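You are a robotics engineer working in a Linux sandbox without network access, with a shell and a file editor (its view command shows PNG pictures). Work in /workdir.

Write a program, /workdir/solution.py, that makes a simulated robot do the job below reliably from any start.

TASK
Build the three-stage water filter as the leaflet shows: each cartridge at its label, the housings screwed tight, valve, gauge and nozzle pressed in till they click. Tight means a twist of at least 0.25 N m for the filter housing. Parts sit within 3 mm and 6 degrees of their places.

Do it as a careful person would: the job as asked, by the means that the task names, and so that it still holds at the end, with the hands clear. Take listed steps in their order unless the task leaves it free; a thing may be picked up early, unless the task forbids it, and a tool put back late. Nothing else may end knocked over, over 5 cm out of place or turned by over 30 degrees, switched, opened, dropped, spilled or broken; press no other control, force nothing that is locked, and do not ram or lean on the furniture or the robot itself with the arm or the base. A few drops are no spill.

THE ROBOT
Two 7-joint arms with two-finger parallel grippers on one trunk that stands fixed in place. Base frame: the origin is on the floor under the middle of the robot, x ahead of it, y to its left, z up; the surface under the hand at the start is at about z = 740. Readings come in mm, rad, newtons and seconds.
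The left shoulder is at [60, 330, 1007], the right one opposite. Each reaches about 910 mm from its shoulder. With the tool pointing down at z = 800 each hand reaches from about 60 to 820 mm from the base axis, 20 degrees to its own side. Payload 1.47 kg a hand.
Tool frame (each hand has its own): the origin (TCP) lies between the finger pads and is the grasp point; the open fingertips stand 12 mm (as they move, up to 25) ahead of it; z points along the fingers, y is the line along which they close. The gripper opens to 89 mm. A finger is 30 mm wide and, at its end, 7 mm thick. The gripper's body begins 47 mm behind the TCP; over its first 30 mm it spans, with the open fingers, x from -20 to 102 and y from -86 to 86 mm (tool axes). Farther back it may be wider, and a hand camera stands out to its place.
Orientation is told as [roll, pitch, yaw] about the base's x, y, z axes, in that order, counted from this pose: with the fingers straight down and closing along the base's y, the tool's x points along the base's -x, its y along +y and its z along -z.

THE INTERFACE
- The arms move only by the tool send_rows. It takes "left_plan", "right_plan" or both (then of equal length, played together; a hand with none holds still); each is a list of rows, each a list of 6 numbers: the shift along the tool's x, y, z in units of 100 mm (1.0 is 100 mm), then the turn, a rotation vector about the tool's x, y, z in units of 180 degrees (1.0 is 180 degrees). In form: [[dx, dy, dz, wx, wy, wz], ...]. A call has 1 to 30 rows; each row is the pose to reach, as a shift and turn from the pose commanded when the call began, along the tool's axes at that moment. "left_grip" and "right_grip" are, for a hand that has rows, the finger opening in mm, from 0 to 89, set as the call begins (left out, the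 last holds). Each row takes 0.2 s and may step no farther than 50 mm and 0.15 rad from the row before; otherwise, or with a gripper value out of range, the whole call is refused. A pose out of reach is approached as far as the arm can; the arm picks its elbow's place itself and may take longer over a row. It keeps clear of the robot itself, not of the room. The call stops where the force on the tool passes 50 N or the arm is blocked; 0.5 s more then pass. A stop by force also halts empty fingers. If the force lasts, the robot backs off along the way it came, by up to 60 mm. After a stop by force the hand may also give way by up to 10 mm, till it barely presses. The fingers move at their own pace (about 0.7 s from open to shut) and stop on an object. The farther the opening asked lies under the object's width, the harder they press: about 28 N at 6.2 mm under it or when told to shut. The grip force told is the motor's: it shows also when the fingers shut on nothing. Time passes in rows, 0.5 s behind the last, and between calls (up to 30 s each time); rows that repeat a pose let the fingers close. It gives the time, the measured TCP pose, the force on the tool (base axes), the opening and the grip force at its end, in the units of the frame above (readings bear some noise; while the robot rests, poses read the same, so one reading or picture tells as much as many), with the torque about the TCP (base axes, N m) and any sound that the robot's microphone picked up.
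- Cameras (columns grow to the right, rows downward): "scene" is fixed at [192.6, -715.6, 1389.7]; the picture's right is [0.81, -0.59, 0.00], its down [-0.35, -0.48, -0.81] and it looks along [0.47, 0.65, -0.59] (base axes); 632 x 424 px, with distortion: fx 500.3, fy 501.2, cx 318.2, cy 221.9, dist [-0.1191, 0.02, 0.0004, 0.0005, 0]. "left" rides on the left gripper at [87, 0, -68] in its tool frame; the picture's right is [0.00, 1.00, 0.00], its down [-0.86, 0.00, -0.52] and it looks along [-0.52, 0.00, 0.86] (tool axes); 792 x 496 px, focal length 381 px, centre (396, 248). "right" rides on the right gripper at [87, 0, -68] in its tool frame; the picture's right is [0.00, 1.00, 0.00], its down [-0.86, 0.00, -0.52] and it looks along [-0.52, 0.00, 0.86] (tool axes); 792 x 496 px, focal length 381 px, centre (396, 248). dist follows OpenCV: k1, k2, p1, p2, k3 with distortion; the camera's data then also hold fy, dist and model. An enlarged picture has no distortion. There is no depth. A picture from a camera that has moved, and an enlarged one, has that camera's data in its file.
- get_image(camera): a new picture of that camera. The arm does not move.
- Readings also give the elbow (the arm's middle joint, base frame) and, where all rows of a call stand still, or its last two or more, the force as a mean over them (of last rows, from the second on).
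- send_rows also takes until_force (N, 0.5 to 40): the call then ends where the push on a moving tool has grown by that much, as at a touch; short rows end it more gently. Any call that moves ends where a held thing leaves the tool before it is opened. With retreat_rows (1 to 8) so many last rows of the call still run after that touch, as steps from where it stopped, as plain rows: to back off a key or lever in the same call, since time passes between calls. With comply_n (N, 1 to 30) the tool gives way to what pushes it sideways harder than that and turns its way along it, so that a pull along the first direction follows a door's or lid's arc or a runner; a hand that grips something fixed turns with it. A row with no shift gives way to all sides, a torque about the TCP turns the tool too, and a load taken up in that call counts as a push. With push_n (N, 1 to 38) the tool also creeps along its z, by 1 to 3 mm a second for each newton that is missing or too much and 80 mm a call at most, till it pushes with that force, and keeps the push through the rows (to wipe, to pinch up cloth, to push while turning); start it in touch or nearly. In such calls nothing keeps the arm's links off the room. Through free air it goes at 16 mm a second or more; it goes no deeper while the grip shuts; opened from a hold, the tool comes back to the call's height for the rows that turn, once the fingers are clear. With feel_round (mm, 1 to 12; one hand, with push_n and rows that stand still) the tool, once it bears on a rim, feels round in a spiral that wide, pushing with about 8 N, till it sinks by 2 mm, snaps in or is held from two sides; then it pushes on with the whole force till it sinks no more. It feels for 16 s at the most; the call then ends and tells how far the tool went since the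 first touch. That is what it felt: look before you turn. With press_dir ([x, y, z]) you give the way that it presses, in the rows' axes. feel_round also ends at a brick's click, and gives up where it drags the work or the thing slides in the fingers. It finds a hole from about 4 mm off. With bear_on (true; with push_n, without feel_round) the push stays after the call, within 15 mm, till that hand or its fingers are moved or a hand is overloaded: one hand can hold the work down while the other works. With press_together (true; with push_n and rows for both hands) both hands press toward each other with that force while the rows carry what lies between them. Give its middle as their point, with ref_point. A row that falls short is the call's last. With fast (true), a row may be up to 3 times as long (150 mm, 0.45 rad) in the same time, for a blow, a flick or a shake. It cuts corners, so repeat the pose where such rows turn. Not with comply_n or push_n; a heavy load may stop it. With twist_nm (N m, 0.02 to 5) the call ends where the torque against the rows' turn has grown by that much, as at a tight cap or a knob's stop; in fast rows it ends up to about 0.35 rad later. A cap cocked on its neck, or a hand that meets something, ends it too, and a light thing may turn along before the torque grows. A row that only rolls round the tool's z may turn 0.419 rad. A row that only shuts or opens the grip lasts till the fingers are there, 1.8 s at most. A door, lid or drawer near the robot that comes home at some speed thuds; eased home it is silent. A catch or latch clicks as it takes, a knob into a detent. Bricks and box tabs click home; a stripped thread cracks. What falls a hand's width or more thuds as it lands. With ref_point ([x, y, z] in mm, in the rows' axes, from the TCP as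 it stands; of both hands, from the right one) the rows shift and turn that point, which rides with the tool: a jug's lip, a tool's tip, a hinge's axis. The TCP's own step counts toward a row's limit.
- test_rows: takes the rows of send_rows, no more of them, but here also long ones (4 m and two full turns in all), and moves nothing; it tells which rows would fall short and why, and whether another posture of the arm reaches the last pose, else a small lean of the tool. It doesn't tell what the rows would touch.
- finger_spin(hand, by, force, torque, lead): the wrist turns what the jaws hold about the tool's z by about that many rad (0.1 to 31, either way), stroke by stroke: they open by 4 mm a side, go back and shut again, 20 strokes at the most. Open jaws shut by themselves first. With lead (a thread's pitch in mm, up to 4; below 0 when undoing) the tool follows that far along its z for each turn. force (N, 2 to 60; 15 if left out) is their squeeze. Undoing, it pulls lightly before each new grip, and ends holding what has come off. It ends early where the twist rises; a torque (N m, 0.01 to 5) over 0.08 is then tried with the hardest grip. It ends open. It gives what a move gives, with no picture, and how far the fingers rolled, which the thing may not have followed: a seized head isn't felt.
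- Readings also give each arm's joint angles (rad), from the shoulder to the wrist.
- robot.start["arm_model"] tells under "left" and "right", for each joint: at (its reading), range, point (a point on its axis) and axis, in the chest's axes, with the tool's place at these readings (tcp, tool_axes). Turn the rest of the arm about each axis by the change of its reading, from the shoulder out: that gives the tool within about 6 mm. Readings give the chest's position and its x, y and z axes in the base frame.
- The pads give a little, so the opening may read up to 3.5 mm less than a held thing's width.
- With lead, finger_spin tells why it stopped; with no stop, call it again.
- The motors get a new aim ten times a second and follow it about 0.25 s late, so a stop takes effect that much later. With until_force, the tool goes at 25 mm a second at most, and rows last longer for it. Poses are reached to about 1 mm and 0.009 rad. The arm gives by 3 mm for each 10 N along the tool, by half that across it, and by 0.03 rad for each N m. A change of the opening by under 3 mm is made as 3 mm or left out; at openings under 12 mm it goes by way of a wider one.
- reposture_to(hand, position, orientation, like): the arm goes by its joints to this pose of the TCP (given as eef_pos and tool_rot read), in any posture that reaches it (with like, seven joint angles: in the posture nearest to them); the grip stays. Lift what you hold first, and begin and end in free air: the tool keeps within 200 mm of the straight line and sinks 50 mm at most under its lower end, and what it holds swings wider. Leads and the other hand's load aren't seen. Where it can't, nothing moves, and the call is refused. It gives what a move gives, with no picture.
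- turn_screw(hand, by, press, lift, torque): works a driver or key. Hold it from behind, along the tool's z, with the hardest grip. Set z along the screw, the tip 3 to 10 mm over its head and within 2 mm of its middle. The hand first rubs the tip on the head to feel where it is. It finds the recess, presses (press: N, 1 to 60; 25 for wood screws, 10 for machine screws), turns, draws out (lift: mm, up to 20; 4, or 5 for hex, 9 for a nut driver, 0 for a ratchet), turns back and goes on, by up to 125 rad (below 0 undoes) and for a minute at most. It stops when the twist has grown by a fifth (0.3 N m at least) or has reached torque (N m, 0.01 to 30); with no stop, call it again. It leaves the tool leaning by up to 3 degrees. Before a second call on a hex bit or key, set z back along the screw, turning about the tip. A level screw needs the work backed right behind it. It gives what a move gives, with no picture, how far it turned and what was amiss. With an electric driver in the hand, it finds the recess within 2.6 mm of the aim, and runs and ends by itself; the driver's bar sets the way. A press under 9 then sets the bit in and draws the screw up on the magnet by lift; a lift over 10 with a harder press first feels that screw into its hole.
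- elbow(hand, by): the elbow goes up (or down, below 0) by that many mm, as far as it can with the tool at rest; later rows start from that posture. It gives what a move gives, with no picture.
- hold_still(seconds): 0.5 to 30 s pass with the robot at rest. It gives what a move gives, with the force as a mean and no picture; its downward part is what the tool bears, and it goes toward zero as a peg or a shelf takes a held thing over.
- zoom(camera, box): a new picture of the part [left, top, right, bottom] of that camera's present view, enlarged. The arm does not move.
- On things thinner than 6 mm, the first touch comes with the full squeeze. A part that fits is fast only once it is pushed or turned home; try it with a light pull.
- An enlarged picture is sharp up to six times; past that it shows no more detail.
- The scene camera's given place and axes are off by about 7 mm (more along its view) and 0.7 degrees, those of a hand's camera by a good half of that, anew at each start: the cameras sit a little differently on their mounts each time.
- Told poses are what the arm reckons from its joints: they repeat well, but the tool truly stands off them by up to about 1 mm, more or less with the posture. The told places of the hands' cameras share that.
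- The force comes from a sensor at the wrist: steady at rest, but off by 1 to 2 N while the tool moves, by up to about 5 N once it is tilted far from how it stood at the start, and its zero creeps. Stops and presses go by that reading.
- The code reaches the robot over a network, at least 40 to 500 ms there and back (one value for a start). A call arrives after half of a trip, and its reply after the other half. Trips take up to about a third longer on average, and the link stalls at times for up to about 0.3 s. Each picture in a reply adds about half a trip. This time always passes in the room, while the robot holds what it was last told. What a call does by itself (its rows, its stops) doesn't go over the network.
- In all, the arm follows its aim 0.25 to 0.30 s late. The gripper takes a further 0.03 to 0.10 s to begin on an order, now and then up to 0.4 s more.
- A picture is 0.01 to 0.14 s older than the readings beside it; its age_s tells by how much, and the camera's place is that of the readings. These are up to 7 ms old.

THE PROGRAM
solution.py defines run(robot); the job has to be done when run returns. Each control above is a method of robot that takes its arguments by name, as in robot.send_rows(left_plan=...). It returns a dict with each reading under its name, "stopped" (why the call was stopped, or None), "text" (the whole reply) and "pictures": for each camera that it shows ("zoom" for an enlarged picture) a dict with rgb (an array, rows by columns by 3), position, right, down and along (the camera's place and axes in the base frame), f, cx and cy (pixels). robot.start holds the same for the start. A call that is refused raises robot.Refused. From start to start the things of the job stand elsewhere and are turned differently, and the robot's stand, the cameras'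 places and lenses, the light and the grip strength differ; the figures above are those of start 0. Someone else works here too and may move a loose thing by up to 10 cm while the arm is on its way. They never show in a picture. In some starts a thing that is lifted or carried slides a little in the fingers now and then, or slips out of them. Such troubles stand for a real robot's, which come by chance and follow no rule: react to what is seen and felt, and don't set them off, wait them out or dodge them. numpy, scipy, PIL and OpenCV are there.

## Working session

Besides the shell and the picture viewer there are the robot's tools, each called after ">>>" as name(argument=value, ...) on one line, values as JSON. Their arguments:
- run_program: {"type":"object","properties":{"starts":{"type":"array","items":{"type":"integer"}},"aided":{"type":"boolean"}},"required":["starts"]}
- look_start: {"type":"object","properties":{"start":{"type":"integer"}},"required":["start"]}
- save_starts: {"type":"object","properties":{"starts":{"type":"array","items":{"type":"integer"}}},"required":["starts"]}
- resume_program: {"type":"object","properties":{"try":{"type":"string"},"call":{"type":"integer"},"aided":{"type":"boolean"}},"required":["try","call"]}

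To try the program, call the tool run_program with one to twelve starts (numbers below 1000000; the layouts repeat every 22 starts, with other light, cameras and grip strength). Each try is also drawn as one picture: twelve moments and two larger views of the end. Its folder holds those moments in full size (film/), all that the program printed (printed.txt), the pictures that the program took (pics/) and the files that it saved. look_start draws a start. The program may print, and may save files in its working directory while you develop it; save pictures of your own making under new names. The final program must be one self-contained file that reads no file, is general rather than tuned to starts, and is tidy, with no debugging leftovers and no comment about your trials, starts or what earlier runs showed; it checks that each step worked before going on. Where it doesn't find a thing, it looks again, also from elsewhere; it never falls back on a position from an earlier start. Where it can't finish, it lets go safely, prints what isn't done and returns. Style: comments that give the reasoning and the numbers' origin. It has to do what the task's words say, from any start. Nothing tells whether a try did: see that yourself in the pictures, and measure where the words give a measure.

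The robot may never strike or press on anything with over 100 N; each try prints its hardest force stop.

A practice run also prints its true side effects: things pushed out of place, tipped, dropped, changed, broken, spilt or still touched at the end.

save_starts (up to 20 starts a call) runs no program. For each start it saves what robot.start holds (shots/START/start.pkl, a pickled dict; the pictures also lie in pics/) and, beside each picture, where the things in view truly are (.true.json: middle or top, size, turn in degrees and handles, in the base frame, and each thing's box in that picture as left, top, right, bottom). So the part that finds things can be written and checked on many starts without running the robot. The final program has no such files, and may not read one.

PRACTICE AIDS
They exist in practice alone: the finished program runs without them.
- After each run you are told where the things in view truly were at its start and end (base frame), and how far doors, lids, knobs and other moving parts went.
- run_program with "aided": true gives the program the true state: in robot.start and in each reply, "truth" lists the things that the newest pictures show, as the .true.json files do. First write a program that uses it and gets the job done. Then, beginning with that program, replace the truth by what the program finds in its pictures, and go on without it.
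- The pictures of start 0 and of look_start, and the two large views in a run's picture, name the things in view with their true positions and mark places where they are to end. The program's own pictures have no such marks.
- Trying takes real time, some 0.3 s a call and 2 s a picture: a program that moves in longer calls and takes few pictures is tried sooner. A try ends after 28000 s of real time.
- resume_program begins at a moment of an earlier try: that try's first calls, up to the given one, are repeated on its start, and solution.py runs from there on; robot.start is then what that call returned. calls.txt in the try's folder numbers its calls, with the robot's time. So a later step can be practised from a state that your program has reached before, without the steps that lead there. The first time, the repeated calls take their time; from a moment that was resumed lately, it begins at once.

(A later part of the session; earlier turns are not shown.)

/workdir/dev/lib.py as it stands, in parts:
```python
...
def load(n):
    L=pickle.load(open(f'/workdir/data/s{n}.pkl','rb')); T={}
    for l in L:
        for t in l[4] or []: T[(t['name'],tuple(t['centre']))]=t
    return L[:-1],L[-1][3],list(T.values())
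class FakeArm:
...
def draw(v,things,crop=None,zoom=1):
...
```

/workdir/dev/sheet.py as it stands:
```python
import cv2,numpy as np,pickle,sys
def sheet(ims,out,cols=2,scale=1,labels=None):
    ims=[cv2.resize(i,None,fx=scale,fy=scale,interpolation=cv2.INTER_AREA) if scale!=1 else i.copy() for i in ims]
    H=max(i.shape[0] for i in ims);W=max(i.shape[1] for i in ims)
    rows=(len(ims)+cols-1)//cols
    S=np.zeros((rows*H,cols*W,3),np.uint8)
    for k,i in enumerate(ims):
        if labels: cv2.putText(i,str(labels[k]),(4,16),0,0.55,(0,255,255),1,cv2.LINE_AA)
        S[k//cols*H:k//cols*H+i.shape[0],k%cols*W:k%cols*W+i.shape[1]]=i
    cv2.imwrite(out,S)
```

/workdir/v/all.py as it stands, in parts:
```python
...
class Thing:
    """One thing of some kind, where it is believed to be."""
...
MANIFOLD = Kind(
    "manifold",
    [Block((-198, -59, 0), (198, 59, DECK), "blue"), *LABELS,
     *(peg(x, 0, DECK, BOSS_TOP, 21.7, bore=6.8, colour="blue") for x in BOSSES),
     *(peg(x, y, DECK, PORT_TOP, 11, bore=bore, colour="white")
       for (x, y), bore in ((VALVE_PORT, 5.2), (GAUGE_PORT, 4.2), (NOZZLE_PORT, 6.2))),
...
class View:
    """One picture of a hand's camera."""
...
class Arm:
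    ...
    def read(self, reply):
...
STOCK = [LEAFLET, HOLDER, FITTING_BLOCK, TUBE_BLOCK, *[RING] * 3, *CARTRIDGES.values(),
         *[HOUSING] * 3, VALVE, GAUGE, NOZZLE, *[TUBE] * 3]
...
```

```bash
cd /workdir; cut -c1-220 runs/032_start0/log.txt | sed -n '250,520p' | grep -v -E 'repo|send 1  |pictures_from'
```

```text
    # 217 369s R send 4  [550.9 105.6 837.3] F [0.1 0.2 0.3] Tz 0.01 w 20.3  
    # 218 picture 36 right come_to
    gone? seal ring False moved 1.9 err [  7.3   0.1 -19. ] tilt 0/44 yaw -0/-63.0
  < come_to right lean 0/0 cost 0.2 w 6 o 20 back 0/0 err [  7.3   0.1 -19. ] tilt 0/44 yaw -0/-63.0
  # 222 379s R send 29 {'until_force': 5} [550.4 106.6 767.8] F [-0.3  0.2  0.3] Tz 0.0 w 20.3  
  # 226 385s R send 7 {'until_force': 2} [550.  106.7 764.6] F [ 0.  -0.1  0. ] Tz 0.01 w 20.3  
  # 227 386s R send 1 {'right_grip': 0.0} [550.  106.6 765.6] F [-0.7 -0.2  2.3] Tz 0.01 w 7.7  
  # 228 389s R send 10 {'until_force': 14} [550.  106.9 795. ] F [ 0.  -0.1 -0.1] Tz 0.0 w 7.7  
> insert seal ring
  # 229 391s R send 6  [550.2 106.2 900.4] F [ 0.  -0.1 -0.1] Tz 0.01 w 7.3  
  # 232 395s R send 3  [619.5  45.7 845.5] F [-0.1  0.1  0.4] Tz 0.0 w 7.3  
  # 236 picture 37 right insert
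  > measure_load
  < measure_load [641.1  57.8 820.1] share 0.08 err [ 11.1   5.8 -20.9] tilt 0/58 yaw 30/-38.0
  > mouth seal ring
  < mouth [-0.5 -0.1 44.1]
  # 237 401s R send 2  [618.1  45.4 824.4] F [-0.1 -0.1  0.3] Tz 0.0 w 7.3  
  # 240 picture 38 right insert
  > measure_load
  < measure_load [639.4  62.2 799.9] share 0.01 err [ 10.4  10.2 -21.1] tilt 0/58 yaw 30/-39.0
  > mouth seal ring
  < mouth [-0.5 -0.3 43.8]
  # 245 picture 39 right insert
  > measure_load
  < measure_load [638.4  62.  800.1] share 0.01 err [  8.4  14.  -20.9] tilt 0/58 yaw 30/-38.0
  > mouth seal ring
  < mouth [-0.4 -0.1 44.1]
  # 246 410s R send 2  [620.7  37.6 820.6] F [ 0.2 -0.4  0.3] Tz -0.01 w 7.3  
  # 249 416s R send 19 {'until_force': 2} [620.6  37.5 808.3] F [-0.1 -0.3  0.5] Tz 0.0 w 7.3 stopped in row 18 (right hand): the force on the tool changed by as much as was asked; the commanded pose now lies on the row'
  # 250 418s R send 4 {'until_force': 2} [620.6  37.3 808.2] F [-0.2 -0.4  1. ] Tz 0.0 w 7.3 stopped in row 4 (right hand): the force on the tool changed by as much as was asked; the commanded pose now lies on the row's 
  # 252 420s R send 1 {'right_grip': 20.0} [620.7  37.2 809.3] F [-0.1 -0.4  0. ] Tz 0.0 w 20.3  
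  # 253 423s R send 7  [620.6  37.8 878.9] F [ 0.1 -0.5  0. ] Tz 0.0 w 20.3  
  # 254 picture 40 right insert
  > see_in_place seal ring seal ring
  < see_in_place merit 0.68 err [0.3 0.  0. ] tilt 0/0 yaw -90/-15.0
== fill 1 seal ring call 254 t 423 cpu 53
> take seal ring
  > come_to seal ring
    # 256 428s R send 1 {'right_grip': 20.0} [620.8  37.9 894.4] F [ 0.  -0.4  0.1] Tz 0.0 w 20.3  
    # 259 433s R send 3  [ 584.1 -279.7  859.1] F [-0.2  0.   0.5] Tz 0.01 w 20.3  
    # 260 picture 41 right come_to
    gone? core tube False moved 2.0 err [ 0.  -1.1  0. ] tilt 0/0 yaw 167/-103.0
  < come_to right lean 0/0 cost 0.8 w 6 o 20 back 0/0 err [0.1 0.4 0. ] tilt 0/0 yaw -0/-83.0
  > cock seal ring
    # 261 435s R send 1 {'right_grip': 66.0} [ 584.7 -280.3  859.3] F [-0.2 -0.2  0. ] Tz 0.0 w 66.1  
    # 262 437s R send 6  [ 590.3 -303.5  841.5] F [-0.2 -0.3  0.1] Tz 0.0 w 66.1  
    # 265 446s R send 28 {'until_force': 5} [ 590.4 -303.7  771.5] F [-0.2 -0.3  0.2] Tz 0.01 w 66.1  
    # 269 451s R send 2  [ 591.4 -309.2  772.2] F [-0.3 -0.3  0.3] Tz 0.0 w 66.1  
    # 270 453s R send 6  [ 590.9 -316.6  781. ] F [-0.4 -0.1  0.1] Tz 0.0 w 66.1  
    # 271 455s R send 6  [ 591.1 -316.1  850.9] F [-0.4 -0.3 -0.2] Tz 0.0 w 66.1  
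    # 272 picture 42 right cock
    gone? seal holder False moved 2.9 err [0.5 0.5 0.5] tilt 0/0 yaw 7/-83.0
  < cock off [-0.  -5.  -0.6] err [ 0.5  0.5 -0.6] tilt 7/7 yaw 0/-81.0
  > come_to seal ring
    # 273 457s R send 3  [ 591.  -315.8  895.9] F [-0.5 -0.2 -0.3] Tz 0.0 w 66.1  
    # 274 458s R send 1 {'right_grip': 20.0} [ 591.  -315.9  896.7] F [-0.4 -0.3  0.3] Tz 0.0 w 20.3  
    # 275 460s R send 3  [ 590.5 -287.2  858.9] F [-0.2 -0.1  0.2] Tz 0.0 w 20.3  
    # 276 picture 43 right come_to
    gone? seal ring False moved 2.3 err [0.  0.2 0. ] tilt 0/0 yaw -0/-83.0
  < come_to right lean 0/0 cost 0.7 w 6 o 20 back 0/0 err [ 0.4  0.6 -0.6] tilt 7/7 yaw -1/-81.0
  # 280 470s R send 28 {'until_force': 5} [ 590.8 -288.3  789.7] F [-0.3 -0.2  0.3] Tz 0.0 w 20.3  
  # 284 476s R send 7 {'until_force': 2} [ 590.7 -288.5  785.6] F [-0.6 -0.1  0.6] Tz 0.0 w 20.3  
  # 285 477s R send 1 {'right_grip': 0.0} [ 590.7 -288.5  785.5] F [-0.4 -0.3  0.2] Tz 0.0 w 9.4  
  # 286 480s R send 10 {'until_force': 14} [ 590.5 -288.4  815.7] F [-0.5 -0.3  0.1] Tz 0.0 w 9.4  
> insert seal ring
  # 287 482s R send 4  [ 590.2 -288.7  891. ] F [-0.2 -0.1  0. ] Tz 0.0 w 9.4  
  # 290 488s R send 3  [628.9 -49.7 843. ] F [-0.4 -0.1  0.3] Tz 0.0 w 9.4  
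  # 294 picture 44 right insert
  > measure_load
  < measure_load [640.7 -29.2 820.4] share 0.30 err [1.7 0.8 2.4] tilt 0/6 yaw 150/73.0
  > mouth seal ring
  < mouth [-0.2  0.5 44.2]
  # 295 493s R send 2  [627.8 -50.2 823.9] F [-0.2 -0.1  0.5] Tz 0.0 w 9.4  
  # 299 picture 45 right insert
  > measure_load
  < measure_load [639.6 -29.5 800.8] share 0.29 err [0.6 0.5 2.8] tilt 0/6 yaw 150/73.0
  > mouth seal ring
  < mouth [-0.2  0.3 44.2]
  # 303 505s R send 20 {'until_force': 2} [627.8 -49.9 808.5] F [-0.7 -0.5  0.8] Tz 0.0 w 9.1 stopped in row 17 (right hand): the force on the tool changed by as much as was asked; the commanded pose now lies on the row'
  # 304 506s R send 5 {'until_force': 2} [627.8 -49.7 808.5] F [-0.5 -0.6  0.8] Tz 0.0 w 9.1 stopped in row 3 (right hand): the force on the tool changed by as much as was asked; the commanded pose now lies on the row's 
  # 305 508s R send 5 {'until_force': 2} [627.9 -49.6 808.5] F [-0.1 -0.4  0.8] Tz 0.0 w 9.1 stopped in row 3 (right hand): the force on the tool changed by as much as was asked; the commanded pose now lies on the row's 
  # 306 509s R send 5 {'until_force': 2} [627.7 -49.6 808.5] F [-0.4 -0.2  1.1] Tz 0.01 w 9.1 stopped in row 4 (right hand): the force on the tool changed by as much as was asked; the commanded pose now lies on the row's
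  # 308 512s R send 1 {'right_grip': 20.0} [627.7 -49.6 809.4] F [-0.3 -0.2  0.3] Tz 0.01 w 20.3  
  # 309 514s R send 7  [627.2 -49.8 879.5] F [-0.3 -0.1  0.2] Tz 0.0 w 20.3  
  # 310 picture 46 right insert
  > see_in_place seal ring seal ring
  < see_in_place merit 0.63 err [0.3 1.  0. ] tilt 0/0 yaw -90/70.0
== fill 2 seal ring call 310 t 514 cpu 57
> take seal ring
  > come_to seal ring
    # 312 518s R send 1 {'right_grip': 20.0} [627.  -49.6 894.6] F [-0.3 -0.2  0. ] Tz 0.0 w 20.3  
    # 315 524s R send 3  [ 675.1 -272.7  858.8] F [-0.6 -0.2  0. ] Tz 0.0 w 20.3  
    # 316 picture 47 right come_to
    gone? core tube False moved 1.6 err [-0.3 -0.9  0. ] tilt 0/0 yaw 167/-103.0
  < come_to right lean 0/0 cost 0.8 w 6 o 20 back 0/0 err [-0.   0.5  0. ] tilt 0/0 yaw 0/-83.0
  > cock seal ring
    # 317 526s R send 1 {'right_grip': 66.0} [ 674.9 -272.5  858.6] F [-0.3 -0.2  0.1] Tz 0.0 w 66.1  
    # 318 528s R send 6  [ 679.1 -295.2  841.1] F [-0.5  0.1  0.1] Tz 0.0 w 66.1  
    # 320 536s R send 29 {'until_force': 5} [ 678.9 -296.2  772.1] F [-0.3 -0.2  0.2] Tz 0.0 w 66.1  
    # 324 541s R send 3  [ 681.1 -301.7  771.4] F [-0.4 -0.1  0.1] Tz 0.0 w 66.1  
    # 325 543s R send 7  [ 680.2 -307.9  781.3] F [-0.5 -0.4  0. ] Tz 0.0 w 66.1  
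    # 326 545s R send 6  [ 679.8 -308.   851.3] F [-0.2 -0.3 -0.3] Tz 0.0 w 66.1  
    # 327 picture 48 right cock
    gone? seal holder False moved 2.0 err [0.  0.6 0.5] tilt 0/0 yaw 6/-84.0
  < cock off [-0.  -3.9 -0.4] err [ 0.5  0.4 -0.4] tilt 5/6 yaw 0/-81.0
  > come_to seal ring
    # 328 547s R send 3  [ 680.5 -308.   896.6] F [-0.2 -0.4  0.1] Tz 0.0 w 66.1  
    # 329 549s R send 1 {'right_grip': 20.0} [ 680.6 -307.9  896.2] F [-0.3 -0.2  0. ] Tz 0.0 w 20.3  
    # 330 550s R send 3  [ 679.2 -279.2  858.5] F [-0.5 -0.6  0.2] Tz 0.01 w 20.3  
    # 331 picture 49 right come_to
    gone? core tube False moved 4.4 err [1.1 0.9 0. ] tilt 0/0 yaw 167/-103.0
  < come_to right lean 0/0 cost 0.8 w 6 o 20 back 0/0 err [ 0.5  0.4 -0.4] tilt 5/6 yaw -1/-81.0
  # 335 561s R send 28 {'until_force': 5} [ 680.  -278.4  789.7] F [-0.3 -0.4  0.2] Tz 0.0 w 20.3  
  # 339 566s R send 7 {'until_force': 2} [ 679.2 -279.1  785.7] F [ 0.  -0.2  0.3] Tz 0.01 w 20.3  
  # 340 568s R send 1 {'right_grip': 0.0} [ 679.3 -279.1  785.9] F [ 0.1 -0.3  0.5] Tz 0.0 w 9.1  
  # 341 570s R send 10 {'until_force': 14} [ 679.3 -279.   816. ] F [-0.2 -0.3  0. ] Tz -0.01 w 9.1  
> insert seal ring
  # 342 573s R send 4  [ 680.1 -278.8  890.5] F [-0.2 -0.4  0. ] Tz 0.0 w 9.1  
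  # 345 579s R send 4  [ 623.2 -101.9  843.8] F [-0.1 -0.4  0.3] Tz 0.0 w 9.1  
  # 349 picture 50 right insert
  > measure_load
  < measure_load [ 640.4 -118.9  820. ] share 0.18 err [ 0.4 -0.9  1. ] tilt 0/2 yaw 45/-33.0
  > mouth seal ring
  < mouth [ 0.1  0.3 44.4]
  # 354 picture 51 right insert
  > measure_load
  < measure_load [ 639.8 -117.2  800. ] share 0.19 err [-0.2 -0.2  1. ] tilt 0/2 yaw 45/-33.0
  > mouth seal ring
  < mouth [ 0.3  0.3 44.3]
  # 358 597s R send 20 {'until_force': 2} [ 623.7 -101.6  808.4] F [ 0.  -0.2  0.7] Tz 0.0 w 9.1 stopped in row 20 (right hand): the force on the tool changed by as much as was asked; the commanded pose now lies on the r
  # 359 598s R send 4 {'until_force': 2} [ 623.4 -101.5  808.3] F [-0.7 -0.3  1. ] Tz 0.0 w 9.1 stopped in row 3 (right hand): the force on the tool changed by as much as was asked; the commanded pose now lies on the row
  # 360 600s R send 4 {'until_force': 2} [ 623.6 -101.4  808.4] F [-0.5 -0.4  1. ] Tz 0.0 w 9.1 stopped in row 4 (right hand): the force on the tool changed by as much as was asked; the commanded pose now lies on the row
  # 361 601s R send 4 {'until_force': 2} [ 623.9 -101.5  808.6] F [-0.1 -0.4  0.9] Tz 0.01 w 9.1 stopped in row 3 (right hand): the force on the tool changed by as much as was asked; the commanded pose now lies on the ro
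  # 363 604s R send 1 {'right_grip': 20.0} [ 624.  -101.5  809.5] F [0.  0.  0.2] Tz 0.01 w 19.9  
  # 364 606s R send 7  [ 623.9 -101.5  879. ] F [-0.2 -0.2  0. ] Tz 0.0 w 20.3  
  # 365 picture 52 right insert
  > see_in_place seal ring seal ring
  < see_in_place merit 0.39 err [ 1.2 -1.   0. ] tilt 0/0 yaw -90/-31.0
== new call 365 t 606 cpu 61
> prepare
  > take inlet valve
    > come_to inlet valve
      # 371 627s L send 1 {'left_grip': 78.57} [ 250.1  479.8 1130.9] F [-0.3  0.1  0.1] Tz 0.01 w 78.8  
      # 375 636s L send 3  [785.2  49.9 836.7] F [ 0.6 -1.  -0.6] Tz 0.06 w 78.8  
      # 376 picture 53 left come_to
    < come_to left lean 30/30 cost 0.9 w 65 o 79 back 0/0 err [ 0.7 -0.4  0.3] tilt 90/90 yaw 143/143.0
    # 380 647s L send 29 {'until_force': 5} [785.2  50.5 766.1] F [ 0.5 -1.4 -0.5] Tz 0.1 w 78.8  
    # 384 652s L send 1 {'left_grip': 0.0} [784.6  50.3 766.9] F [ 0.8 -1.5 -0.3] Tz 0.08 w 64.8  
    # 385 655s L send 10 {'until_force': 14} [785.1  50.3 796.4] F [ 0.9 -1.5 -1. ] Tz 0.08 w 64.8  
  > set_down
    # 386 657s L send 6  [784.6  50.7 901. ] F [ 0.7 -1.5 -0.8] Tz 0.09 w 64.8  
    # 389 664s L send 5  [439.3  -1.9 806.8] F [ 0.9 -0.3 -0.4] Tz 0.06 w 64.8  
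    # 390 671s L send 30 {'until_force': 3} [439.2  -1.4 771.3] F [ 1.1 -0.2 -0.5] Tz 0.08 w 64.8  
    # 391 673s L send 10 {'until_force': 3} [439.2  -1.7 766.5] F [ 1.  -0.3  0.1] Tz 0.07 w 64.8 stopped in row 6 (left hand): the force on the tool changed by as much as was asked; the commanded pose now lies on the ro
    # 392 675s L send 6 {'until_force': 3} [439.2  -1.8 766.5] F [ 1.  -0.5  0.1] Tz 0.07 w 64.8 stopped in row 4 (left hand): the force on the tool changed by as much as was asked; the commanded pose now lies on the row
    # 393 676s L send 6 {'until_force': 3} [439.1  -1.5 766.8] F [ 0.7 -0.2 -0.3] Tz 0.07 w 64.8 stopped in row 3 (left hand): the force on the tool changed by as much as was asked; the commanded pose now lies on the row
    # 394 678s L send 6 {'until_force': 3} [439.1  -1.5 766.8] F [ 0.7 -0.3 -0.1] Tz 0.07 w 64.8 stopped in row 3 (left hand): the force on the tool changed by as much as was asked; the commanded pose now lies on the row
    # 395 679s L send 1 {'left_grip': 79.8} [439.1  -1.5 766.8] F [ 0.9 -0.3 -0.4] Tz 0.06 w 79.1  
    # 396 681s L send 7  [439.9  -1.6 837.4] F [ 0.6 -0.7 -0.2] Tz 0.05 w 79.1  
    # 397 picture 54 left set_down
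    gone? inlet valve False moved 1.5 err [ 0.6 -0.3  0.4] tilt 90/90 yaw -128/-128.0
== fill 3 core tube call 397 t 681 cpu 75
END calls 397 t 681 cpu 75 pics 55
```

```bash
cd /workdir; grep -o 'stopped in row.*' runs/032_start0/log.txt | sed 's/row [0-9]*//' | sort | uniq -c
cat > dev/pv.py <<'EOF'
"""pv.py run idx[:zoom] ... : overlays of the beliefs after each picture"""
exec(open('/workdir/dev/lib.py').read())
KINDS={k.name:k for k in [MANIFOLD,*STOCK]}
def pics(run): return pickle.load(open(glob.glob(f'/workdir/runs/{run}*/pics.pkl')[0],'rb'))
def view_of(P,mounting=None):
    a=FakeArm(P['arm']); a.pose,a.opening,a.mounting=P['pose'],P['opening'],P['mounting'] if mounting is None else mounting; p=dict(P['pic']); p['rgb']=cv2.imdecode(p['rgb'],1)
    v=View(p,a); v.rgb=p['rgb']; return v
def things_of(P,key='after'):
    out=[]
    for k,p,f in P.get(key) or P['before']: t=Thing(KINDS[k],p); t.fitted=f; out.append(t)
    return out
if __name__=='__main__':
    L=pics(sys.argv[1]); ims=[]; raw='raw' in sys.argv; lab=[a for a in sys.argv[2:] if a!='raw']
    for a in lab:
        P=L[int(a.split(':')[0])]; v=view_of(P); T=[] if raw else things_of(P)
        if ':' in a:
            z=int(a.split(':')[1]); im=draw(v,T,None,z); cx,cy=(int(x) for x in (a.split(':')[2:] or (396,300)))
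            im=im[max(0,cy*z-248):cy*z+248,max(0,cx*z-396):cx*z+396]
        else: im=draw(v,T)
        ims.append(im)
    sheet(ims,'/workdir/v/a.png',cols=2,labels=lab)
EOF
python3 dev/pv.py 032 24 36 44:2 50:2
```

```text
      4 stopped in  (left hand): the force on the tool changed by as much as was asked; the commanded pose now lies on the row's line, as far along as the tool got 
     10 stopped in  (right hand): the force on the tool changed by as much as was asked; the commanded pose now lies on the row's line, as far along as the tool got 
      1 stopped in  (right hand): the held thing left the tool; the commanded pose is now the measured one 
```

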